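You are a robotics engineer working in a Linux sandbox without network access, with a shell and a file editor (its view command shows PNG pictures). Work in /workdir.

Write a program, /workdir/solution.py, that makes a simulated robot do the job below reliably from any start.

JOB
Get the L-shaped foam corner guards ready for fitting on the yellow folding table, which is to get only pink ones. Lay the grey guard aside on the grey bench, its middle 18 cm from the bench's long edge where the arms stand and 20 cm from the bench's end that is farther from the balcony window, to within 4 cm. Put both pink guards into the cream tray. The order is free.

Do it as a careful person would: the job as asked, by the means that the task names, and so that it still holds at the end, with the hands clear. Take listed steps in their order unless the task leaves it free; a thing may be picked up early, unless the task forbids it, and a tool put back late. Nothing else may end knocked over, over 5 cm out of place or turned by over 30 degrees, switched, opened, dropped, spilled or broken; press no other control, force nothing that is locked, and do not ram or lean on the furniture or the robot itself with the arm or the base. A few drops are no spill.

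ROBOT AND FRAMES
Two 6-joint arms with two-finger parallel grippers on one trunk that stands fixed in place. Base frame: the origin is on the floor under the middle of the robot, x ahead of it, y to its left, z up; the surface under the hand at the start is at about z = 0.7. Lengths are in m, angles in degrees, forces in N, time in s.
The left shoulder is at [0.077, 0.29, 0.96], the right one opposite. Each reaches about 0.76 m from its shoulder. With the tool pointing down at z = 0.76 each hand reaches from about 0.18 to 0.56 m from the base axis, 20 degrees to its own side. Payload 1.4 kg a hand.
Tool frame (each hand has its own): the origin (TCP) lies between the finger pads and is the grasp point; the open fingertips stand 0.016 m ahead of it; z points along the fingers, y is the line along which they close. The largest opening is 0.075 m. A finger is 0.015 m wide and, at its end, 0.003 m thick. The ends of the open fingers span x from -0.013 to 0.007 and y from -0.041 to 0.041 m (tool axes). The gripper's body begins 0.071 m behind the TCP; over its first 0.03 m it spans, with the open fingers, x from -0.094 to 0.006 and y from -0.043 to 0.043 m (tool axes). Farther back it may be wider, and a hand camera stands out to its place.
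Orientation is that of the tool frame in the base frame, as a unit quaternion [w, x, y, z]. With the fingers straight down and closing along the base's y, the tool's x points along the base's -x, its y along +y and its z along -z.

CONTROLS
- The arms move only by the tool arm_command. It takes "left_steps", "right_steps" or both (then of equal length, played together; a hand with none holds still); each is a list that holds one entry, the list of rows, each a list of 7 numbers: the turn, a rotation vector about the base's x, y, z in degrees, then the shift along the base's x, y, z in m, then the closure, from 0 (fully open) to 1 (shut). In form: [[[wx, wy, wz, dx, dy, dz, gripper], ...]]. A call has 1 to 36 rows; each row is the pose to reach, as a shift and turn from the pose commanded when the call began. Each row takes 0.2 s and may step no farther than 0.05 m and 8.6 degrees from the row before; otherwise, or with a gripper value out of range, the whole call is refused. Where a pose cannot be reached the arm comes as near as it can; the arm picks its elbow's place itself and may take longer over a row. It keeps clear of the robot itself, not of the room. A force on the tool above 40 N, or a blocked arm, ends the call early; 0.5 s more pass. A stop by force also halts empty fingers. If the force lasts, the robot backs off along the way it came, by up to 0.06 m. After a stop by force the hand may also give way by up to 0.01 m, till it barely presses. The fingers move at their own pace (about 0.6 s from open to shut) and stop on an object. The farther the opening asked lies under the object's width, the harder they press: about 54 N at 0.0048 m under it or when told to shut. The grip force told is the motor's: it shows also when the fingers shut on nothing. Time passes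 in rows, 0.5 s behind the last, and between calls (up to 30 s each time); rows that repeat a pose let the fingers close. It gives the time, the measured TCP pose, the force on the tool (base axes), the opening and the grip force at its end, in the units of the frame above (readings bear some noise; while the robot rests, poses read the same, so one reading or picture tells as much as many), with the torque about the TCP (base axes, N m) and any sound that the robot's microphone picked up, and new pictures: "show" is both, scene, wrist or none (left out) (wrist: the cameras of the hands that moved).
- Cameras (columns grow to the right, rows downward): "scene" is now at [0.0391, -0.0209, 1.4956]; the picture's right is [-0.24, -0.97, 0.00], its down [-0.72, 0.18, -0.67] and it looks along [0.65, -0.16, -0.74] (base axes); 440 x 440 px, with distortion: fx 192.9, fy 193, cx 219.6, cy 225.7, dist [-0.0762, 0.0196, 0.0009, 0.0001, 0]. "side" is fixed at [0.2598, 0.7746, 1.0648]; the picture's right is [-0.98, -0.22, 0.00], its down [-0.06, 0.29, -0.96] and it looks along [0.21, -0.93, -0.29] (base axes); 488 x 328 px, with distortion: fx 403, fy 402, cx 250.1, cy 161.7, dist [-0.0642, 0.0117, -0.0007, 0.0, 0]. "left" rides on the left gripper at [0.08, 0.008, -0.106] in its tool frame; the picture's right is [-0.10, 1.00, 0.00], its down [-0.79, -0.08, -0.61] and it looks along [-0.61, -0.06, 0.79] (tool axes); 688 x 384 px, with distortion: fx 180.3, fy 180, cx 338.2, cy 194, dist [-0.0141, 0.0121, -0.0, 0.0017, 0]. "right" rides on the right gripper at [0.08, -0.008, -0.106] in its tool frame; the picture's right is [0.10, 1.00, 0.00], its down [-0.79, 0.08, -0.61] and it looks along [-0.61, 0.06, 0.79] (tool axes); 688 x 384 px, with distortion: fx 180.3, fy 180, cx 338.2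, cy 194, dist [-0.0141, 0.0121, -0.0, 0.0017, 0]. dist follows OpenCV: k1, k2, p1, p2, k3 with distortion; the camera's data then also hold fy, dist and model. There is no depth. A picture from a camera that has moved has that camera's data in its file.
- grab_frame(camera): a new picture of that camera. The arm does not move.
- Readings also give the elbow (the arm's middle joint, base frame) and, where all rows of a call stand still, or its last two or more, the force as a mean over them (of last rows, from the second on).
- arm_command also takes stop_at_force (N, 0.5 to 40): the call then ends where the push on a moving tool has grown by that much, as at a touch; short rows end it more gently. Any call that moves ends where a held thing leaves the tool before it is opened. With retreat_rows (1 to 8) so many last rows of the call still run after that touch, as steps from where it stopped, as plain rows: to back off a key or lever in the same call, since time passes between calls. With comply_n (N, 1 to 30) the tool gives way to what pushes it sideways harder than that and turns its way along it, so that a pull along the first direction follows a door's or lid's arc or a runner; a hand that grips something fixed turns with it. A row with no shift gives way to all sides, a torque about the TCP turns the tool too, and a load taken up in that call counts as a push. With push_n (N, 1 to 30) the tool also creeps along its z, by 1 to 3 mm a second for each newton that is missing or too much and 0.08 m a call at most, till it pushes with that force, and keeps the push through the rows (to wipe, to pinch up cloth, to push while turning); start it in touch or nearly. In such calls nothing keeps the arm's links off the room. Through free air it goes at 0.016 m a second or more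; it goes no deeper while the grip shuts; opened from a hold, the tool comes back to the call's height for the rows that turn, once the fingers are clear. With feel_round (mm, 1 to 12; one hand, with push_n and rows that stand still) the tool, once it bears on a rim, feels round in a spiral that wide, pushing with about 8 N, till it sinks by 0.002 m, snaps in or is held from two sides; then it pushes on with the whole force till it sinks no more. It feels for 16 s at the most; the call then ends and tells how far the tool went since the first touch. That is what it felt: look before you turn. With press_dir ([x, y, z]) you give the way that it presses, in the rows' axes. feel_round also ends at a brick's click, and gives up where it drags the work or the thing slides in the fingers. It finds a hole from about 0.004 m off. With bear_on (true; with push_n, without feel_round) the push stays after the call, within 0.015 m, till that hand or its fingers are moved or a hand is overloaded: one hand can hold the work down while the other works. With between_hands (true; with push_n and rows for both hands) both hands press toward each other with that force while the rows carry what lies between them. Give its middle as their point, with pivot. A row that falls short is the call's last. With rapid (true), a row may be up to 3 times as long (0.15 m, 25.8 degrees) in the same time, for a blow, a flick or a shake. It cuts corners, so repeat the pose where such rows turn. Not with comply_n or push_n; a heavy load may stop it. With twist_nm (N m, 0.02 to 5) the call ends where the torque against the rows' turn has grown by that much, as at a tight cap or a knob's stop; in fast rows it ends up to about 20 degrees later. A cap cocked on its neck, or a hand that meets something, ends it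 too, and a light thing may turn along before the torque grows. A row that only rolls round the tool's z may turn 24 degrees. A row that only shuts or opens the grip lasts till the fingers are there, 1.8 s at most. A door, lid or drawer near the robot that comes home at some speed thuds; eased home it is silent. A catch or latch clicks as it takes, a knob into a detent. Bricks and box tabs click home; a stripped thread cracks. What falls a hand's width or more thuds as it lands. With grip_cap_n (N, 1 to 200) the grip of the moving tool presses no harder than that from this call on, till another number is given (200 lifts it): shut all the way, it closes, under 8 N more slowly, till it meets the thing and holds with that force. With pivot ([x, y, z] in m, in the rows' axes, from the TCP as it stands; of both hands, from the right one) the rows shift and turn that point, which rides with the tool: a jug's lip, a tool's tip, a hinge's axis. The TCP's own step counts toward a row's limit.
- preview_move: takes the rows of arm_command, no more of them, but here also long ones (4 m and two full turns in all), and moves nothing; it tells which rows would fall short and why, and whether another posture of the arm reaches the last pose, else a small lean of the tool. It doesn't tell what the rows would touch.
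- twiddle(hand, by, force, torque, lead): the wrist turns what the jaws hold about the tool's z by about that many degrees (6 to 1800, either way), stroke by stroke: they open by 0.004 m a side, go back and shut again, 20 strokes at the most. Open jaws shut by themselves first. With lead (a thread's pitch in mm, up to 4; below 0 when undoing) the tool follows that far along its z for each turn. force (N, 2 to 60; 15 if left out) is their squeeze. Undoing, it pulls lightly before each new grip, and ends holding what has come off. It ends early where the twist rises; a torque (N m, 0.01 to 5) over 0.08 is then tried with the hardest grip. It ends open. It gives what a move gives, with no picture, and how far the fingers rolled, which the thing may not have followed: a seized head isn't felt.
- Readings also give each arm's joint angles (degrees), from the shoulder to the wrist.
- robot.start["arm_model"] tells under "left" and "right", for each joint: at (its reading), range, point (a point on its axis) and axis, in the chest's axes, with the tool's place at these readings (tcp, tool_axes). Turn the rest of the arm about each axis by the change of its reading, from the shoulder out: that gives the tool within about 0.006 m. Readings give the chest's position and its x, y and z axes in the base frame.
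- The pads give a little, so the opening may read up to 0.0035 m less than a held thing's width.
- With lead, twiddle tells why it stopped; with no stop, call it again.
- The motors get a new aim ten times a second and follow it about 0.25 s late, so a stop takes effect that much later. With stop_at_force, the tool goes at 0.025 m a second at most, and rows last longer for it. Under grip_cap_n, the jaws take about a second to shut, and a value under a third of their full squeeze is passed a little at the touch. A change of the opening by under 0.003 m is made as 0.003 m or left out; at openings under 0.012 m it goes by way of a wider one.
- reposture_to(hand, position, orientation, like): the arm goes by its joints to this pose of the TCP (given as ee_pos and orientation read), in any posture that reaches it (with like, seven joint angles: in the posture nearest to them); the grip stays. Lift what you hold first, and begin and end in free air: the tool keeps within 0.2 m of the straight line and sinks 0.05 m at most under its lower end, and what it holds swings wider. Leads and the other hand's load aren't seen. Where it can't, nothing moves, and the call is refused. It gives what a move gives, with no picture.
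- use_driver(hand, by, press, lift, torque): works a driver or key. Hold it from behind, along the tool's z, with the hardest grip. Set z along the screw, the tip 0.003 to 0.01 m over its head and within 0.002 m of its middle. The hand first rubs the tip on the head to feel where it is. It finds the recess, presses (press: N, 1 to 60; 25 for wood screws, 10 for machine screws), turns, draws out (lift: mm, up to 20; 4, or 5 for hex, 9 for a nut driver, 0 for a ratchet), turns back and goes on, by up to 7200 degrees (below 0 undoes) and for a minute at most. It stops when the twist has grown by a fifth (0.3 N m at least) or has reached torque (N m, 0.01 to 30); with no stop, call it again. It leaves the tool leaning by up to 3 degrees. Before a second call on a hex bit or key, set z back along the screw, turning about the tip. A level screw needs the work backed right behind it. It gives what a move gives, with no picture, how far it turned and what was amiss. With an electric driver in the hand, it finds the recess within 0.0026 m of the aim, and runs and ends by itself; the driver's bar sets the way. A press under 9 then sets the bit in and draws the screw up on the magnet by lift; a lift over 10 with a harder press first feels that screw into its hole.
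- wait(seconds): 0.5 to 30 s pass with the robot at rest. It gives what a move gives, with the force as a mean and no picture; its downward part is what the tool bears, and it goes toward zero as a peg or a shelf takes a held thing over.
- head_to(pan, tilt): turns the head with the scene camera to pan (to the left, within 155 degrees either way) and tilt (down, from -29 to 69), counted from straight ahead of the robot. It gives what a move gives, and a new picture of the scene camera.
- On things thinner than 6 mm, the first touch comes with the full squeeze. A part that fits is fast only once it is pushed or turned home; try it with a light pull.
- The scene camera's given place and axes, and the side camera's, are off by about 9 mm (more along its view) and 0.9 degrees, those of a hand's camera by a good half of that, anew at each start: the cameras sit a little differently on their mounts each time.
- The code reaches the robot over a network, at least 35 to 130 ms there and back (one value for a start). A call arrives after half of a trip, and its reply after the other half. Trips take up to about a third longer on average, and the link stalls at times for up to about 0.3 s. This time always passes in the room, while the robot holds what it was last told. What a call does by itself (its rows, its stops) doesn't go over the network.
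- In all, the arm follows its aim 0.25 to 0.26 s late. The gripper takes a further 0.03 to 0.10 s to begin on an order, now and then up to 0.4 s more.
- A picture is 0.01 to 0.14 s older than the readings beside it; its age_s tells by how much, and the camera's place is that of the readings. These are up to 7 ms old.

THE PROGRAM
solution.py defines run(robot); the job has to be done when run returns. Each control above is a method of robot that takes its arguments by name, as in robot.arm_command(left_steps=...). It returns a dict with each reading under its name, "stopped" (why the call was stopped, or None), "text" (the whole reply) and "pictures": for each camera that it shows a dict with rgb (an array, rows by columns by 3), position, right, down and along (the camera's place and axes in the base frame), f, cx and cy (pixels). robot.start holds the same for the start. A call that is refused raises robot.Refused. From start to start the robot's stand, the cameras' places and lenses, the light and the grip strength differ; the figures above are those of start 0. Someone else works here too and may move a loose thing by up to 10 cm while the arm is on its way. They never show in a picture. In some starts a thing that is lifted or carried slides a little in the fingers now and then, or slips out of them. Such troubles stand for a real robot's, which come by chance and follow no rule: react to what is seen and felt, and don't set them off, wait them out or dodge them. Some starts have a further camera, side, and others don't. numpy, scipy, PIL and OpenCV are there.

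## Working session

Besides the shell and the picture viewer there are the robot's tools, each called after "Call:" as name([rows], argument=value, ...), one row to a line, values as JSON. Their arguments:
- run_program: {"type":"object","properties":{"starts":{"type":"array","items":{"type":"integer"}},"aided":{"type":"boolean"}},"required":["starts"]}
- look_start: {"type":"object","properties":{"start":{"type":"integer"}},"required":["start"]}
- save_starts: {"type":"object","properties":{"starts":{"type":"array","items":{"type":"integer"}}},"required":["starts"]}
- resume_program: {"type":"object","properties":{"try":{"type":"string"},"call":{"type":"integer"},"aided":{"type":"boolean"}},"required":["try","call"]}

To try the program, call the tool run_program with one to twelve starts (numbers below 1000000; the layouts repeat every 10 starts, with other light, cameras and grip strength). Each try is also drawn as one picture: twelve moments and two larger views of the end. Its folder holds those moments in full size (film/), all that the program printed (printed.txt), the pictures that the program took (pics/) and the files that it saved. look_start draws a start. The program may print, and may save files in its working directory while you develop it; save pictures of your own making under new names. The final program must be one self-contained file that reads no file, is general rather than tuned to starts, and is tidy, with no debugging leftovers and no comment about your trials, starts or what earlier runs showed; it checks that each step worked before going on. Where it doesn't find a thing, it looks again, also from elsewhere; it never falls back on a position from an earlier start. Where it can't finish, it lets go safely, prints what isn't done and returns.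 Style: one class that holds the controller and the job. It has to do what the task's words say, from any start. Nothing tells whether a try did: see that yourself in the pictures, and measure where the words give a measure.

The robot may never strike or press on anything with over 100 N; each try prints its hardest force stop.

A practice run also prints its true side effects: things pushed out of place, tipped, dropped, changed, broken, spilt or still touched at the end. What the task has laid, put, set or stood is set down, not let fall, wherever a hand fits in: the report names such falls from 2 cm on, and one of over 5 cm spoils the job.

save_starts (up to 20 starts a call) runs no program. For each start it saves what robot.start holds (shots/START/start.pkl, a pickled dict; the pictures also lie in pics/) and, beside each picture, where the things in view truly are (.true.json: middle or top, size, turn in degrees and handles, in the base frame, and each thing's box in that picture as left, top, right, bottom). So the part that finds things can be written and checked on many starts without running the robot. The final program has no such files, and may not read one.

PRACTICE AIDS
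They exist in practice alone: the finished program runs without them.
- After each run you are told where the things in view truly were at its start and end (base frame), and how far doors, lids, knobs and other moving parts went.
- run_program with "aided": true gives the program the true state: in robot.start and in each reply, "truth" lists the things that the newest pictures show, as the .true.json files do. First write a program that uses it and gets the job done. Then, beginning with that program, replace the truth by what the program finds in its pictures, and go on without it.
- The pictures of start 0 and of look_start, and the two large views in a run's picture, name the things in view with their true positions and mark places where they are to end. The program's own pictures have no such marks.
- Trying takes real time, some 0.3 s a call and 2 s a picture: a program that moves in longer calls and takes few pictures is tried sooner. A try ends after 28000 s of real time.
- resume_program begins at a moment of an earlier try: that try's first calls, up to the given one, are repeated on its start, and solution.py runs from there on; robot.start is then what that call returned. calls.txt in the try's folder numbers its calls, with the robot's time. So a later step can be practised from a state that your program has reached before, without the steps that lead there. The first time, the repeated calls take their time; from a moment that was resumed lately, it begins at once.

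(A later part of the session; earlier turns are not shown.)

```bash
cd /workdir && python - <<'EOF'
import pickle
log=pickle.load(open('runs/039_start200/log.pkl','rb'))
for i,(tag,r,_) in enumerate(log[:40]):
    if r.get('truth'):
        print(i,r['t'],tag,[(t['name'],t.get('centre')) for t in r['truth'] if 'guard' in t['name']])
    if 30<=i<=35: print(i,r['text'][:900].replace('\n',' | '))
EOF
ls runs/039_start200/film runs/039_start200/pics | head -60
```

```text
0 0.0 start [('spare corner guard', [0.512, -0.08, 0.719]), ('corner guard', [0.492, 0.12, 0.717]), ('guard tray', [0.49, -0.08, 0.717]), ('corner guard', [0.512, 0.28, 0.717])]
1 2.8 park/survey [('spare corner guard', [0.512, -0.08, 0.719]), ('corner guard', [0.492, 0.12, 0.717]), ('guard tray', [0.49, -0.08, 0.717]), ('corner guard', [0.512, 0.28, 0.717])]
2 5.3 park/survey [('spare corner guard', [0.512, -0.08, 0.719]), ('corner guard', [0.492, 0.12, 0.717]), ('guard tray', [0.49, -0.08, 0.717]), ('corner guard', [0.512, 0.28, 0.717])]
3 6.5 look_with_head/survey [('spare corner guard', [0.512, -0.08, 0.719]), ('corner guard', [0.492, 0.12, 0.717]), ('guard tray', [0.49, -0.08, 0.717]), ('corner guard', [0.512, 0.28, 0.717])]
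4 12.7 calibrate/transfer [('spare corner guard', [0.512, -0.08, 0.719]), ('corner guard', [0.492, 0.12, 0.717]), ('guard tray', [0.49, -0.08, 0.717]), ('corner guard', [0.512, 0.28, 0.717])]
5 15.3 hover/transfer [('spare corner guard', [0.512, -0.08, 0.719]), ('corner guard', [0.492, 0.12, 0.717]), ('guard tray', [0.49, -0.08, 0.717]), ('corner guard', [0.512, 0.28, 0.717])]
6 16.4 hover/transfer [('spare corner guard', [0.512, -0.08, 0.719]), ('corner guard', [0.492, 0.12, 0.717]), ('guard tray', [0.49, -0.08, 0.717]), ('corner guard', [0.512, 0.28, 0.717])]
7 18.6 close_in/transfer [('spare corner guard', [0.512, -0.08, 0.719]), ('corner guard', [0.492, 0.12, 0.717]), ('guard tray', [0.49, -0.08, 0.717]), ('corner guard', [0.512, 0.28, 0.717])]
8 20.6 pick/transfer [('spare corner guard', [0.512, -0.08, 0.719]), ('corner guard', [0.492, 0.12, 0.717]), ('guard tray', [0.49, -0.08, 0.717]), ('corner guard', [0.512, 0.28, 0.717])]
9 21.5 pick/transfer [('spare corner guard', [0.512, -0.081, 0.719]), ('corner guard', [0.492, 0.12, 0.717]), ('guard tray', [0.49, -0.08, 0.717]), ('corner guard', [0.512, 0.28, 0.717])]
10 25.5 set_gap/pick [('spare corner guard', [0.512, -0.081, 0.72]), ('corner guard', [0.492, 0.12, 0.717]), ('guard tray', [0.49, -0.08, 0.717]), ('corner guard', [0.512, 0.28, 0.717])]
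11 27.2 carry/transfer [('spare corner guard', [0.509, -0.082, 0.759]), ('corner guard', [0.492, 0.12, 0.717]), ('guard tray', [0.49, -0.08, 0.717]), ('corner guard', [0.512, 0.28, 0.717])]
12 28.1 carry/transfer [('spare corner guard', [0.515, -0.08, 0.769]), ('corner guard', [0.492, 0.12, 0.717]), ('guard tray', [0.49, -0.08, 0.717]), ('corner guard', [0.512, 0.28, 0.717])]
13 29.3 carry/transfer [('spare corner guard', [0.513, -0.123, 0.77]), ('corner guard', [0.492, 0.12, 0.717]), ('guard tray', [0.49, -0.08, 0.717]), ('corner guard', [0.512, 0.28, 0.717])]
14 30.5 carry/transfer [('spare corner guard', [0.51, -0.165, 0.768]), ('corner guard', [0.492, 0.12, 0.717]), ('guard tray', [0.49, -0.08, 0.717]), ('corner guard', [0.512, 0.28, 0.717])]
15 31.7 carry/transfer [('spare corner guard', [0.507, -0.212, 0.77]), ('corner guard', [0.492, 0.12, 0.717]), ('guard tray', [0.49, -0.08, 0.717]), ('corner guard', [0.512, 0.28, 0.717])]
16 32.8 carry/transfer [('spare corner guard', [0.502, -0.253, 0.769]), ('corner guard', [0.492, 0.12, 0.717]), ('guard tray', [0.49, -0.08, 0.717]), ('corner guard', [0.512, 0.28, 0.717])]
17 34.0 carry/transfer [('spare corner guard', [0.504, -0.298, 0.769]), ('corner guard', [0.492, 0.12, 0.717]), ('guard tray', [0.49, -0.08, 0.717]), ('corner guard', [0.512, 0.28, 0.717])]
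18 35.1 set_down/transfer [('spare corner guard', [0.505, -0.298, 0.756]), ('corner guard', [0.492, 0.12, 0.717]), ('guard tray', [0.49, -0.08, 0.717]), ('corner guard', [0.512, 0.28, 0.717])]
19 36.4 set_down/transfer [('spare corner guard', [0.504, -0.3, 0.727]), ('corner guard', [0.492, 0.12, 0.717]), ('guard tray', [0.49, -0.08, 0.717]), ('corner guard', [0.512, 0.28, 0.717])]
20 37.7 set_gap/let_go [('spare corner guard', [0.509, -0.3, 0.717]), ('corner guard', [0.492, 0.12, 0.717]), ('guard tray', [0.49, -0.08, 0.717]), ('corner guard', [0.512, 0.28, 0.717])]
21 39.5 park/survey [('spare corner guard', [0.504, -0.298, 0.717]), ('corner guard', [0.492, 0.12, 0.717]), ('guard tray', [0.49, -0.08, 0.717]), ('corner guard', [0.512, 0.28, 0.717])]
22 43.6 park/survey [('spare corner guard', [0.504, -0.298, 0.717]), ('corner guard', [0.492, 0.12, 0.717]), ('guard tray', [0.49, -0.08, 0.717]), ('corner guard', [0.512, 0.28, 0.717])]
23 44.7 look_with_head/survey [('spare corner guard', [0.504, -0.298, 0.717]), ('corner guard', [0.492, 0.12, 0.717]), ('guard tray', [0.49, -0.08, 0.717]), ('corner guard', [0.512, 0.28, 0.717])]
24 53.4 calibrate/transfer [('spare corner guard', [0.504, -0.298, 0.717]), ('corner guard', [0.492, 0.12, 0.717]), ('guard tray', [0.49, -0.08, 0.717]), ('corner guard', [0.512, 0.28, 0.717])]
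25 55.7 hover/transfer [('spare corner guard', [0.504, -0.298, 0.717]), ('corner guard', [0.492, 0.12, 0.717]), ('guard tray', [0.49, -0.08, 0.717]), ('corner guard', [0.512, 0.28, 0.717])]
26 56.9 hover/transfer [('spare corner guard', [0.504, -0.298, 0.717]), ('corner guard', [0.492, 0.12, 0.717]), ('guard tray', [0.49, -0.08, 0.717]), ('corner guard', [0.512, 0.28, 0.717])]
27 59.0 close_in/transfer [('spare corner guard', [0.504, -0.298, 0.717]), ('corner guard', [0.492, 0.12, 0.717]), ('guard tray', [0.49, -0.08, 0.717]), ('corner guard', [0.512, 0.28, 0.717])]
28 61.0 pick/transfer [('spare corner guard', [0.504, -0.298, 0.717]), ('corner guard', [0.492, 0.12, 0.717]), ('guard tray', [0.49, -0.08, 0.717]), ('corner guard', [0.512, 0.28, 0.717])]
29 61.9 pick/transfer [('spare corner guard', [0.504, -0.298, 0.717]), ('corner guard', [0.492, 0.12, 0.717]), ('guard tray', [0.49, -0.08, 0.717]), ('corner guard', [0.512, 0.28, 0.717])]
30 66.0 set_gap/pick [('spare corner guard', [0.504, -0.298, 0.717]), ('corner guard', [0.492, 0.12, 0.718]), ('guard tray', [0.49, -0.08, 0.717]), ('corner guard', [0.512, 0.28, 0.717])]
30 t: 66.0 | left_ee_pos: [0.5005, 0.0854, 0.727] | left_orientation: [0.238, 0.373, 0.891, -0.099] | left_force: [1.7, -0.2, -0.1] | left_mean force: [1.16, -0.03, 0.01] | left_wrist_torque: [-0.02, 0.0, -0.04] | left_opening: 0.0273 | left_grip_force: 4.4 | left_joint angles: [24.1, 50.9, 0.0, 94.6, 6.3, 79.6, -18.7] | left_elbow: [0.2651, 0.2079, 1.1261] | right_ee_pos: [0.2198, -0.55, 0.9508] | right_orientation: [0.12, 0.454, 0.881, -0.062] | right_force: [-0.9, 0.9, -1.1] | right_mean force: [-0.7, 1.46, -0.67] | right_wrist_torque: [-0.02, -0.04, 0.05] | right_opening: 0.0459 | right_grip_force: 0.1 | right_joint angles: [-57.4, 1.0, 0.0, 109.5, 54.0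, 89.3, -2.7] | right_elbow: [0.0731, -0.3209, 1.2241] | left joints allow a turn about the tool's z of: [100.0, -140.0] | chest position: [-0.0001, -0.0, 0.9599] | chest axes: [[1.0, 0.0, 0.0], [0.0, 1.0, 0.0], [0.0, 0.0, 1.0]] | head pan, tilt: [-8.1, 55.0]
31 67.6 carry/transfer [('spare corner guard', [0.504, -0.298, 0.717]), ('corner guard', [0.488, 0.121, 0.756]), ('guard tray', [0.49, -0.08, 0.717]), ('corner guard', [0.512, 0.28, 0.717])]
31 t: 67.6 | left_ee_pos: [0.4973, 0.088, 0.7649] | left_orientation: [0.229, 0.372, 0.894, -0.099] | left_force: [-1.1, 0.1, -2.7] | left_wrist_torque: [-0.04, -0.06, -0.01] | left_opening: 0.0254 | left_grip_force: 6.0 | left_joint angles: [24.0, 45.6, 0.0, 93.9, 13.5, 79.6, -18.7] | left_elbow: [0.251, 0.215, 1.145] | right_ee_pos: [0.2198, -0.55, 0.9508] | right_orientation: [0.12, 0.454, 0.881, -0.062] | right_force: [-0.4, 2.3, -0.2] | right_wrist_torque: [-0.03, -0.04, 0.04] | right_opening: 0.0459 | right_grip_force: 0.0 | right_joint angles: [-57.4, 1.0, 0.0, 109.5, 54.0, 89.3, -2.7] | right_elbow: [0.0731, -0.3209, 1.2241] | left joints allow a turn about the tool's z of: [100.0, -140.0] | chest position: [-0.0001, -0.0, 0.9599] | chest axes: [[1.0, 0.0, 0.0], [0.0, 1.0, 0.0], [0.0, 0.0, 1.0]] | head pan, tilt: [-8.1, 55.0]
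32 68.6 carry/transfer [('spare corner guard', [0.504, -0.298, 0.717]), ('corner guard', [0.497, 0.118, 0.768]), ('guard tray', [0.49, -0.08, 0.717]), ('corner guard', [0.512, 0.28, 0.717])]
32 t: 68.6 | left_ee_pos: [0.5054, 0.0838, 0.7774] | left_orientation: [0.233, 0.372, 0.893, -0.099] | left_force: [-0.6, 0.7, -1.8] | left_wrist_torque: [-0.05, -0.06, -0.05] | left_opening: 0.0254 | left_grip_force: 5.1 | left_joint angles: [24.0, 45.5, 0.0, 90.8, 16.2, 79.6, -18.7] | left_elbow: [0.2498, 0.215, 1.145] | right_ee_pos: [0.2198, -0.55, 0.9509] | right_orientation: [0.12, 0.454, 0.881, -0.062] | right_force: [-0.5, 1.4, 0.1] | right_wrist_torque: [-0.02, -0.04, 0.04] | right_opening: 0.0459 | right_grip_force: 0.1 | right_joint angles: [-57.4, 1.0, 0.0, 109.5, 54.0, 89.3, -2.7] | right_elbow: [0.0731, -0.3209, 1.2241] | left joints allow a turn about the tool's z of: [100.0, -140.0] | chest position: [-0.0001, -0.0, 0.9599] | chest axes: [[1.0, 0.0, 0.0], [0.0, 1.0, 0.0], [0.0, 0.0, 1.0]] | head pan, tilt: [-8.1, 55.0]
33 71.0 carry/transfer [('spare corner guard', [0.504, -0.298, 0.717]), ('corner guard', [0.506, 0.103, 0.717]), ('guard tray', [0.509, -0.025, 0.717]), ('corner guard', [0.512, 0.28, 0.717])]
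33 t: 71.0 | left_ee_pos: [0.4998, 0.0456, 0.785] | left_orientation: [0.249, 0.284, 0.923, -0.078] | left_force: [0.3, 0.3, 0.3] | left_wrist_torque: [-0.02, 0.0, 0.02] | left_opening: 0.0 | left_grip_force: 3.8 | left_joint angles: [29.6, 45.7, 0.0, 88.9, 15.2, 87.5, -4.0] | left_elbow: [0.2419, 0.197, 1.144] | right_ee_pos: [0.2201, -0.5499, 0.9509] | right_orientation: [0.12, 0.454, 0.881, -0.062] | right_force: [0.3, 0.5, -0.4] | right_wrist_torque: [0.01, 0.0, -0.02] | right_opening: 0.0459 | right_grip_force: 0.2 | right_joint angles: [-57.4, 1.0, 0.0, 109.5, 54.0, 89.2, -2.7] | right_elbow: [0.0731, -0.3209, 1.2241] | left joints allow a turn about the tool's z of: [110.0, -120.0] | chest position: [-0.0001, -0.0, 0.9599] | chest axes: [[1.0, 0.0, 0.0], [0.0, 1.0, 0.0], [0.0, 0.0, 1.0]] | head pan, tilt: [-8.1, 55.0] | stopped in row 3 (left hand): the held thing left the tool; the commanded pose is now the measured one
34 72.4 set_gap/let_go [('spare corner guard', [0.504, -0.298, 0.717]), ('corner guard', [0.506, 0.103, 0.717]), ('guard tray', [0.509, -0.025, 0.717]), ('corner guard', [0.512, 0.28, 0.717])]
34 t: 72.4 | left_ee_pos: [0.4997, 0.0454, 0.7849] | left_orientation: [0.249, 0.284, 0.923, -0.078] | left_force: [0.1, 0.4, 0.3] | left_mean force: [0.2, 0.0, -0.13] | left_wrist_torque: [0.0, 0.03, -0.01] | left_opening: 0.0456 | left_grip_force: 0.0 | left_joint angles: [29.6, 45.7, 0.0, 88.9, 15.2, 87.5, -4.0] | left_elbow: [0.2419, 0.197, 1.144] | right_ee_pos: [0.2201, -0.55, 0.9509] | right_orientation: [0.12, 0.455, 0.88, -0.062] | right_force: [0.4, -0.5, -0.8] | right_mean force: [0.06, 0.32, -0.36] | right_wrist_torque: [0.0, -0.03, 0.01] | right_opening: 0.0459 | right_grip_force: 0.0 | right_joint angles: [-57.4, 1.0, 0.0, 109.5, 54.0, 89.2, -2.7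] | right_elbow: [0.0731, -0.3209, 1.2241] | left joints allow a turn about the tool's z of: [110.0, -120.0] | chest position: [-0.0001, -0.0, 0.9599] | chest axes: [[1.0, 0.0, 0.0], [0.0, 1.0, 0.0], [0.0, 0.0, 1.0]] | head pan, tilt: [-8.1, 55.0]
35 73.4 park/survey [('spare corner guard', [0.504, -0.298, 0.717]), ('corner guard', [0.506, 0.103, 0.717]), ('guard tray', [0.509, -0.025, 0.717]), ('corner guard', [0.512, 0.28, 0.717])]
35 t: 73.4 | left_ee_pos: [0.494, 0.0486, 0.7874] | left_orientation: [0.236, 0.286, 0.926, -0.075] | left_force: [-0.2, -0.9, -1.9] | left_wrist_torque: [-0.03, -0.02, -0.05] | left_opening: 0.0456 | left_grip_force: 0.0 | left_joint angles: [29.6, 45.1, 0.0, 88.8, 17.4, 87.5, -4.0] | left_elbow: [0.24, 0.198, 1.1461] | right_ee_pos: [0.2201, -0.55, 0.9509] | right_orientation: [0.12, 0.455, 0.88, -0.062] | right_force: [0.6, 0.0, -0.3] | right_wrist_torque: [0.0, -0.03, -0.02] | right_opening: 0.0459 | right_grip_force: 0.2 | right_joint angles: [-57.4, 1.0, 0.0, 109.5, 54.0, 89.2, -2.7] | right_elbow: [0.0731, -0.3209, 1.2241] | left joints allow a turn about the tool's z of: [110.0, -120.0] | chest position: [-0.0001, -0.0, 0.9599] | chest axes: [[1.0, 0.0, 0.0], [0.0, 1.0, 0.0], [0.0, 0.0, 1.0]] | head pan, tilt: [-8.1, 55.0]
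36 77.1 park/survey [('spare corner guard', [0.504, -0.298, 0.717]), ('corner guard', [0.506, 0.103, 0.717]), ('guard tray', [0.509, -0.025, 0.717]), ('corner guard', [0.512, 0.28, 0.717])]
37 78.3 look_with_head/survey [('spare corner guard', [0.504, -0.298, 0.717]), ('corner guard', [0.506, 0.103, 0.717]), ('guard tray', [0.509, -0.025, 0.717]), ('corner guard', [0.512, 0.28, 0.717])]
38 89.4 hover/transfer [('spare corner guard', [0.504, -0.298, 0.717]), ('corner guard', [0.506, 0.103, 0.717]), ('guard tray', [0.509, -0.025, 0.717]), ('corner guard', [0.512, 0.28, 0.717])]
39 90.5 hover/transfer [('spare corner guard', [0.504, -0.298, 0.717]), ('corner guard', [0.506, 0.103, 0.717]), ('guard tray', [0.509, -0.025, 0.717]), ('corner guard', [0.512, 0.28, 0.717])]
runs/039_start200/film:
00_0s.png
01_13s.png
02_31s.png
03_45s.png
04_66s.png
05_78s.png
06_106s.png
07_131s.png
08_152s.png
09_180s.png
10_207s.png
11_227s.png

runs/039_start200/pics:
000_left.json
000_left.png
000_right.json
000_right.png
000_scene.json
000_scene.png
000_side.json
000_side.png
004_scene.json
004_scene.png
005_right.json
005_right.png
008_right.json
008_right.png
009_right.json
009_right.png
030_scene.json
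030_scene.png
031_left.json
031_left.png
034_left.json
034_left.png
035_left.json
035_left.png
049_scene.json
049_scene.png
052_left.json
052_left.png
053_left.json
053_left.png
065_scene.json
065_scene.png
068_left.json
068_left.png
069_left.json
069_left.png
078_left.json
078_left.png
087_scene.json
087_scene.png
089_left.json
089_left.png
090_left.json
090_left.png
108_scene.json
```

```bash
cd /workdir && cat > dev/t44.py <<'EOF'
import pickle,sys
log=pickle.load(open(sys.argv[1]+'/log.pkl','rb'))
a,b=int(sys.argv[2]),int(sys.argv[3])
for i,(tag,r,_) in enumerate(log):
    if a<=i<=b and r.get('truth'):
        h='left' if abs(r['left_ee_pos'][0]-0.22)>0.02 else 'right'
        print(i,r['t'],tag[:14],r[h+'_ee_pos'],r[h+'_opening'],[(t.get('centre'),t.get('yaw'),t.get('tilt'),t.get('foot_top_z',[0])[0]) for t in r['truth'] if 'guard' in t['name'] and abs(t['centre'][1]-r[h+'_ee_pos'][1])<0.2])
EOF
python dev/t44.py runs/039_start204 11 19; echo; python dev/t44.py runs/039_start204 51 55; echo;  python dev/t44.py runs/039_start200 43 47; grep -c "left the tool" runs/039*/debug.txt
```

```text
11 28.4 carry/transfer [0.5715, -0.0585, 0.7698] 0.0242 [([0.562, -0.085, 0.769], -88.0, 95, 0.743), ([0.542, 0.12, 0.717], -90.0, 90, 0.7), ([0.54, -0.08, 0.717], -90.0, 0, 0.7)]
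12 29.7 carry/transfer [0.5699, -0.1024, 0.7735] 0.0237 [([0.56, -0.128, 0.773], -89.0, 95, 0.748), ([0.54, -0.08, 0.717], -90.0, 0, 0.7)]
13 30.9 carry/transfer [0.5671, -0.1406, 0.7721] 0.0237 [([0.557, -0.166, 0.772], -89.0, 95, 0.746), ([0.54, -0.08, 0.717], -90.0, 0, 0.7)]
14 32.2 carry/transfer [0.5658, -0.1832, 0.7711] 0.0237 [([0.556, -0.209, 0.772], -89.0, 95, 0.746), ([0.54, -0.08, 0.717], -90.0, 0, 0.7)]
15 33.6 carry/transfer [0.5658, -0.2206, 0.7719] 0.0198 [([0.562, -0.246, 0.732], -101.0, 149, 0.68), ([0.54, -0.08, 0.717], -90.0, 0, 0.7)]
16 35.0 carry/transfer [0.5642, -0.1995, 0.7763] 0.012 [([0.555, -0.225, 0.735], -117.0, 150, 0.684), ([0.54, -0.08, 0.717], -90.0, 0, 0.7)]
17 37.1 set_down/trans [0.5708, -0.0891, 0.7589] 0.0 [([0.574, -0.194, 0.717], -137.0, 89, 0.699), ([0.536, -0.04, 0.717], -86.0, 0, 0.7)]
18 38.8 set_gap/let_go [0.5709, -0.0893, 0.7591] 0.0458 [([0.574, -0.194, 0.717], -137.0, 90, 0.7), ([0.536, -0.04, 0.717], -86.0, 0, 0.7)]
19 40.2 park/survey [0.5676, -0.0899, 0.7896] 0.0458 [([0.574, -0.194, 0.717], -137.0, 90, 0.7), ([0.536, -0.04, 0.717], -86.0, 0, 0.7)]

51 110.2 carry/transfer [0.5537, 0.1458, 0.7725] 0.0255 [([0.541, 0.12, 0.766], -89.0, 92, 0.746), ([0.536, -0.04, 0.717], -86.0, 0, 0.7), ([0.562, 0.28, 0.717], -90.0, 90, 0.7)]
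52 111.4 carry/transfer [0.5464, 0.1122, 0.7735] 0.0255 [([0.529, 0.09, 0.767], -99.0, 92, 0.747), ([0.536, -0.04, 0.717], -86.0, 0, 0.7), ([0.562, 0.28, 0.717], -90.0, 90, 0.7)]
53 113.4 carry/transfer [0.5358, 0.0778, 0.7707] 0.0074 [([0.502, 0.081, 0.725], -169.0, 118, 0.675), ([0.536, -0.04, 0.717], -86.0, 0, 0.7)]
54 115.2 set_gap/let_go [0.5359, 0.0785, 0.7708] 0.0465 [([0.502, 0.081, 0.725], -169.0, 118, 0.675), ([0.536, -0.04, 0.717], -86.0, 0, 0.7)]
55 116.5 park/survey [0.5314, 0.082, 0.7903] 0.0465 [([0.502, 0.081, 0.725], -169.0, 118, 0.675), ([0.536, -0.04, 0.717], -86.0, 0, 0.7), ([0.562, 0.28, 0.717], -90.0, 90, 0.7)]

43 99.8 carry/transfer [0.4964, 0.1282, 0.7629] 0.026 [([0.499, 0.105, 0.752], -55.0, 89, 0.733), ([0.509, -0.025, 0.717], -91.0, 0, 0.7), ([0.512, 0.28, 0.717], -90.0, 90, 0.7)]
44 100.8 carry/transfer [0.5073, 0.1268, 0.781] 0.026 [([0.51, 0.103, 0.77], -55.0, 90, 0.753), ([0.509, -0.025, 0.717], -91.0, 0, 0.7), ([0.512, 0.28, 0.717], -90.0, 90, 0.7)]
45 103.1 carry/transfer [0.502, 0.0921, 0.7797] 0.0009 [([0.533, 0.113, 0.717], -53.0, 90, 0.7), ([0.509, -0.025, 0.717], -91.0, 0, 0.7), ([0.512, 0.28, 0.717], -90.0, 90, 0.7)]
46 104.7 set_gap/let_go [0.5018, 0.0918, 0.7796] 0.0456 [([0.533, 0.113, 0.717], -53.0, 90, 0.7), ([0.509, -0.025, 0.717], -91.0, 0, 0.7), ([0.512, 0.28, 0.717], -90.0, 90, 0.7)]
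47 105.8 park/survey [0.4966, 0.0939, 0.7888] 0.0456 [([0.533, 0.113, 0.717], -53.0, 90, 0.7), ([0.509, -0.025, 0.717], -91.0, 0, 0.7), ([0.512, 0.28, 0.717], -90.0, 90, 0.7)]
runs/039_start200/debug.txt:4
runs/039_start201/debug.txt:0
runs/039_start202/debug.txt:0
runs/039_start203/debug.txt:0
runs/039_start204/debug.txt:10
runs/039_start205/debug.txt:0
runs/039_start206/debug.txt:0
runs/039_start207/debug.txt:2
runs/039_start208/debug.txt:0
runs/039_start209/debug.txt:0
```

```bash
cd /workdir && python - <<'EOF'
from PIL import Image
a=Image.open('runs/039_start200/film/04_66s.png');b=Image.open('runs/039_start200/film/05_78s.png')
print(a.size)
w,h=a.size
im=Image.new('RGB',(1400,560))
for k,x in enumerate((a,b)):
    im.paste(x.crop((int(w*.2),int(h*.35),int(w*.7),int(h*.75))).resize((700,560),Image.LANCZOS),(700*k,0))
im.save('/tmp/a.png')
EOF
```

```text
(640, 400)
```

View /tmp/a.png

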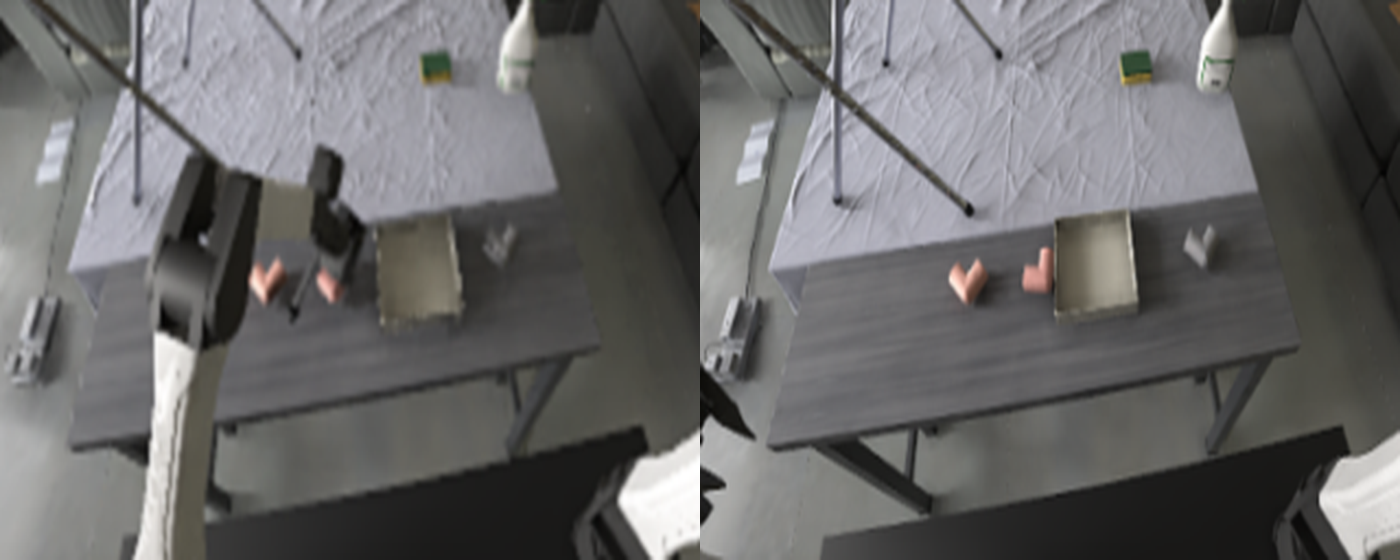

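```bash
cd /workdir && cp dev/core.py dev/staged_v8.py && cat dev/final_v7.py dev/wrap.py > solution.py
```

```text
(no output)
```

Call:
run_program(starts=[200,204,207], aided=true)

```text
start 200: the program ran to its end; ended at 151 s after 66 calls; force stops 0; side effects: none; picture: runs/040_start200/film.png
truly, at the start (base frame, m): spare corner guard middle [0.512, -0.08, 0.719], turned -90.0 degrees; grey bench top [0.465, 0.105, 0.7], turned -90.0 degrees; corner guard middle [0.492, 0.12, 0.717], turned -90.0 degrees; guard tray middle [0.49, -0.08, 0.717], turned -90.0 degrees; corner guard middle [0.512, 0.28, 0.717], turned -90.0 degrees
truly, at the end (base frame, m): spare corner guard middle [0.501, -0.299, 0.717], turned -93.0 degrees; grey bench top [0.465, 0.105, 0.7], turned -90.0 degrees; corner guard middle [0.448, -0.003, 0.719], turned -47.0 degrees; guard tray middle [0.486, -0.046, 0.717], turned -92.0 degrees; corner guard middle [0.456, -0.089, 0.719], turned -159.0 degrees
truly, parts that move: spray bottle trigger turns from 0 (shut) to 20 (open) degrees: -0 at the start, -0 to -0 on the way, -0 at the end; inner table legs turns from 0 (shut) to 60 (open) degrees: -0 at the start, -0 to -0 on the way, -0 at the end
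Done: the grey guard lies aside and both pink guards are in the tray.

start 204: the program ran to its end; ended at 149 s after 61 calls; force stops 0; side effects: none; picture: runs/040_start204/film.png
truly, at the start (base frame, m): spare corner guard middle [0.562, -0.08, 0.719], turned -90.0 degrees; grey bench top [0.515, 0.105, 0.7], turned -90.0 degrees; corner guard middle [0.542, 0.12, 0.717], turned -90.0 degrees; guard tray middle [0.54, -0.08, 0.717], turned -90.0 degrees; corner guard middle [0.562, 0.28, 0.717], turned -90.0 degrees
truly, at the end (base frame, m): spare corner guard middle [0.553, -0.287, 0.717], turned -86.0 degrees; grey bench top [0.515, 0.105, 0.7], turned -90.0 degrees; corner guard middle [0.495, -0.042, 0.719], turned -132.0 degrees; guard tray middle [0.539, -0.081, 0.717], turned -90.0 degrees; corner guard middle [0.57, -0.103, 0.719], turned -90.0 degrees
Done: the grey guard lies aside and both pink guards are in the tray.

start 207: the program ran to its end; ended at 234 s after 100 calls; force stops 0; side effects: none; picture: runs/040_start207/film.png
truly, at the start (base frame, m): spare corner guard middle [0.562, -0.08, 0.719], turned -90.0 degrees; grey bench top [0.515, 0.105, 0.7], turned -90.0 degrees; corner guard middle [0.542, 0.12, 0.717], turned -90.0 degrees; guard tray middle [0.54, -0.08, 0.717], turned -90.0 degrees; corner guard middle [0.562, 0.28, 0.717], turned -90.0 degrees
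truly, at the end (base frame, m): spare corner guard middle [0.549, -0.297, 0.717], turned -85.0 degrees; grey bench top [0.515, 0.105, 0.7], turned -90.0 degrees; corner guard middle [0.496, -0.039, 0.719], turned -132.0 degrees; guard tray middle [0.539, -0.079, 0.717], turned -90.0 degrees; corner guard middle [0.552, -0.112, 0.719], turned 1.0 degrees
Done: the grey guard lies aside and both pink guards are in the tray.
```

```bash
cd /workdir && grep -c "left the tool" runs/040*/debug.txt; python dev/t44.py runs/040_start200 7 50 | cut -c1-260
```

```text
runs/040_start200/debug.txt:2
runs/040_start204/debug.txt:0
runs/040_start207/debug.txt:6
7 17.6 close_in/trans [0.5251, -0.0606, 0.759] 0.066 [([0.512, -0.08, 0.719], -90.0, 90, 0.702), ([0.492, 0.12, 0.717], -90.0, 90, 0.7), ([0.49, -0.08, 0.717], -90.0, 0, 0.7)]
8 19.5 pick/transfer [0.5297, -0.0596, 0.7261] 0.066 [([0.512, -0.08, 0.719], -90.0, 90, 0.702), ([0.492, 0.12, 0.717], -90.0, 90, 0.7), ([0.49, -0.08, 0.717], -90.0, 0, 0.7)]
9 20.5 pick/transfer [0.5219, -0.0638, 0.718] 0.066 [([0.511, -0.081, 0.719], -90.0, 90, 0.702), ([0.492, 0.12, 0.717], -90.0, 90, 0.7), ([0.49, -0.08, 0.717], -90.0, 0, 0.7)]
10 24.4 set_gap/pick [0.5234, -0.0635, 0.7188] 0.0279 [([0.512, -0.081, 0.721], -89.0, 94, 0.7), ([0.492, 0.12, 0.717], -90.0, 90, 0.7), ([0.49, -0.08, 0.717], -90.0, 0, 0.7)]
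11 25.7 carry/transfer [0.5226, -0.0643, 0.7791] 0.026 [([0.511, -0.082, 0.781], -89.0, 93, 0.761), ([0.492, 0.12, 0.717], -90.0, 90, 0.7), ([0.49, -0.08, 0.717], -90.0, 0, 0.7)]
12 28.3 carry/transfer [0.5118, -0.278, 0.7829] 0.0251 [([0.5, -0.299, 0.787], -94.0, 94, 0.765), ([0.49, -0.08, 0.717], -90.0, 0, 0.7)]
13 29.4 set_down/trans [0.5125, -0.2774, 0.7693] 0.0251 [([0.501, -0.299, 0.773], -94.0, 95, 0.751), ([0.49, -0.08, 0.717], -90.0, 0, 0.7)]
14 31.0 set_down/trans [0.5108, -0.2775, 0.7233] 0.0251 [([0.5, -0.299, 0.727], -94.0, 95, 0.705), ([0.49, -0.08, 0.717], -90.0, 0, 0.7)]
15 32.3 set_gap/let_go [0.5107, -0.2773, 0.7231] 0.0459 [([0.502, -0.3, 0.717], -95.0, 90, 0.7), ([0.49, -0.08, 0.717], -90.0, 0, 0.7)]
16 34.1 park/survey [0.5046, -0.2773, 0.7927] 0.0459 [([0.501, -0.299, 0.717], -93.0, 90, 0.7), ([0.49, -0.08, 0.717], -90.0, 0, 0.7)]
17 38.4 park/survey [0.2203, -0.5476, 0.9497] 0.0459 []
18 39.5 look_with_head [0.2203, -0.5477, 0.9498] 0.0459 []
19 47.7 calibrate/tran [0.4157, 0.1014, 0.9021] 0.066 [([0.492, 0.12, 0.717], -90.0, 90, 0.7), ([0.49, -0.08, 0.717], -90.0, 0, 0.7), ([0.512, 0.28, 0.717], -90.0, 90, 0.7)]
20 50.0 hover/transfer [0.4634, 0.1127, 0.8472] 0.066 [([0.492, 0.12, 0.717], -90.0, 90, 0.7), ([0.49, -0.08, 0.717], -90.0, 0, 0.7), ([0.512, 0.28, 0.717], -90.0, 90, 0.7)]
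21 51.2 hover/transfer [0.4901, 0.101, 0.809] 0.066 [([0.492, 0.12, 0.717], -90.0, 90, 0.7), ([0.49, -0.08, 0.717], -90.0, 0, 0.7), ([0.512, 0.28, 0.717], -90.0, 90, 0.7)]
22 53.2 close_in/trans [0.5083, 0.0868, 0.7672] 0.066 [([0.492, 0.12, 0.717], -90.0, 90, 0.7), ([0.49, -0.08, 0.717], -90.0, 0, 0.7), ([0.512, 0.28, 0.717], -90.0, 90, 0.7)]
23 55.1 pick/transfer [0.5098, 0.084, 0.7358] 0.066 [([0.492, 0.12, 0.717], -90.0, 90, 0.7), ([0.49, -0.08, 0.717], -90.0, 0, 0.7), ([0.512, 0.28, 0.717], -90.0, 90, 0.7)]
24 56.0 pick/transfer [0.501, 0.0856, 0.7282] 0.066 [([0.492, 0.12, 0.717], -90.0, 90, 0.7), ([0.49, -0.08, 0.717], -90.0, 0, 0.7), ([0.512, 0.28, 0.717], -90.0, 90, 0.7)]
25 60.1 set_gap/pick [0.5, 0.0851, 0.7272] 0.0279 [([0.492, 0.119, 0.718], -92.0, 91, 0.699), ([0.49, -0.08, 0.717], -90.0, 0, 0.7), ([0.512, 0.28, 0.717], -90.0, 90, 0.7)]
26 61.9 carry/transfer [0.4998, 0.0874, 0.7872] 0.0257 [([0.491, 0.12, 0.778], -93.0, 91, 0.759), ([0.49, -0.08, 0.717], -90.0, 0, 0.7), ([0.512, 0.28, 0.717], -90.0, 90, 0.7)]
27 64.1 carry/transfer [0.4739, -0.0641, 0.8013] 0.0257 [([0.455, -0.035, 0.792], -49.0, 95, 0.769), ([0.49, -0.08, 0.717], -90.0, 0, 0.7)]
28 67.4 set_down/trans [0.4731, -0.0647, 0.7777] 0.009 [([0.469, -0.026, 0.719], -45.0, 90, 0.702), ([0.49, -0.08, 0.717], -90.0, 0, 0.7)]
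29 69.0 set_down/trans [0.4757, -0.0716, 0.743] 0.0 [([0.469, -0.025, 0.719], -45.0, 90, 0.702), ([0.49, -0.078, 0.717], -90.0, 0, 0.7)]
30 70.5 set_gap/let_go [0.4745, -0.0713, 0.7399] 0.0456 [([0.469, 0.0, 0.719], -46.0, 90, 0.702), ([0.489, -0.055, 0.717], -91.0, 0, 0.7)]
31 72.1 park/survey [0.4675, -0.0641, 0.7881] 0.0456 [([0.464, 0.007, 0.719], -47.0, 90, 0.702), ([0.486, -0.047, 0.717], -92.0, 0, 0.7)]
32 76.0 park/survey [0.2212, -0.5485, 0.9503] 0.0459 []
33 77.1 look_with_head [0.2211, -0.5486, 0.9503] 0.0459 []
34 86.5 hover/transfer [0.4532, 0.0129, 0.8484] 0.0654 [([0.464, 0.007, 0.719], -47.0, 90, 0.702), ([0.486, -0.047, 0.717], -92.0, 0, 0.7)]
35 87.6 hover/transfer [0.4757, -0.0032, 0.8083] 0.0654 [([0.464, 0.007, 0.719], -47.0, 90, 0.702), ([0.486, -0.047, 0.717], -92.0, 0, 0.7)]
36 89.5 close_in/trans [0.4918, -0.0167, 0.7749] 0.0654 [([0.464, 0.007, 0.719], -47.0, 90, 0.702), ([0.486, -0.047, 0.717], -92.0, 0, 0.7)]
37 91.4 line_up/transf [0.4854, -0.0151, 0.8001] 0.0654 [([0.464, 0.007, 0.719], -47.0, 90, 0.702), ([0.486, -0.047, 0.717], -92.0, 0, 0.7)]
38 92.4 line_up/transf [0.4891, -0.0192, 0.8101] 0.0654 [([0.464, 0.007, 0.719], -47.0, 90, 0.702), ([0.486, -0.047, 0.717], -92.0, 0, 0.7)]
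39 93.3 line_up/transf [0.4923, -0.0221, 0.8073] 0.0654 [([0.464, 0.007, 0.719], -47.0, 90, 0.702), ([0.486, -0.047, 0.717], -92.0, 0, 0.7)]
40 94.5 line_up/transf [0.4873, -0.0178, 0.7874] 0.0654 [([0.464, 0.007, 0.719], -47.0, 90, 0.702), ([0.486, -0.047, 0.717], -92.0, 0, 0.7)]
41 95.5 line_up/transf [0.4872, -0.0176, 0.7773] 0.0654 [([0.464, 0.007, 0.719], -47.0, 90, 0.702), ([0.486, -0.047, 0.717], -92.0, 0, 0.7)]
42 96.4 line_up/transf [0.4875, -0.0182, 0.7685] 0.0654 [([0.464, 0.007, 0.719], -47.0, 90, 0.702), ([0.486, -0.047, 0.717], -92.0, 0, 0.7)]
43 97.8 pick/transfer [0.4888, -0.0185, 0.7359] 0.0654 [([0.464, 0.007, 0.719], -47.0, 90, 0.702), ([0.486, -0.047, 0.717], -92.0, 0, 0.7)]
44 101.6 set_gap/pick [0.4883, -0.0185, 0.734] 0.0285 [([0.464, 0.008, 0.72], -47.0, 91, 0.701), ([0.486, -0.047, 0.717], -92.0, 0, 0.7)]
45 103.5 carry/transfer [0.4851, -0.0154, 0.7904] 0.026 [([0.461, 0.011, 0.777], -47.0, 95, 0.752), ([0.486, -0.046, 0.717], -92.0, 0, 0.7)]
46 104.5 carry/transfer [0.4664, -0.0292, 0.7923] 0.0257 [([0.443, -0.001, 0.779], -48.0, 95, 0.754), ([0.486, -0.046, 0.717], -92.0, 0, 0.7)]
47 107.1 set_down/trans [0.4695, -0.0317, 0.7785] 0.0257 [([0.446, -0.004, 0.765], -47.0, 95, 0.741), ([0.486, -0.046, 0.717], -92.0, 0, 0.7)]
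48 108.5 set_down/trans [0.471, -0.0327, 0.7377] 0.0257 [([0.448, -0.006, 0.725], -47.0, 95, 0.701), ([0.486, -0.046, 0.717], -92.0, 0, 0.7)]
49 109.8 set_gap/let_go [0.4709, -0.0321, 0.7372] 0.0456 [([0.448, -0.003, 0.719], -47.0, 90, 0.702), ([0.486, -0.046, 0.717], -92.0, 0, 0.7)]
50 111.4 park/survey [0.4646, -0.0265, 0.7884] 0.0456 [([0.448, -0.003, 0.719], -47.0, 90, 0.702), ([0.486, -0.046, 0.717], -92.0, 0, 0.7)]
```

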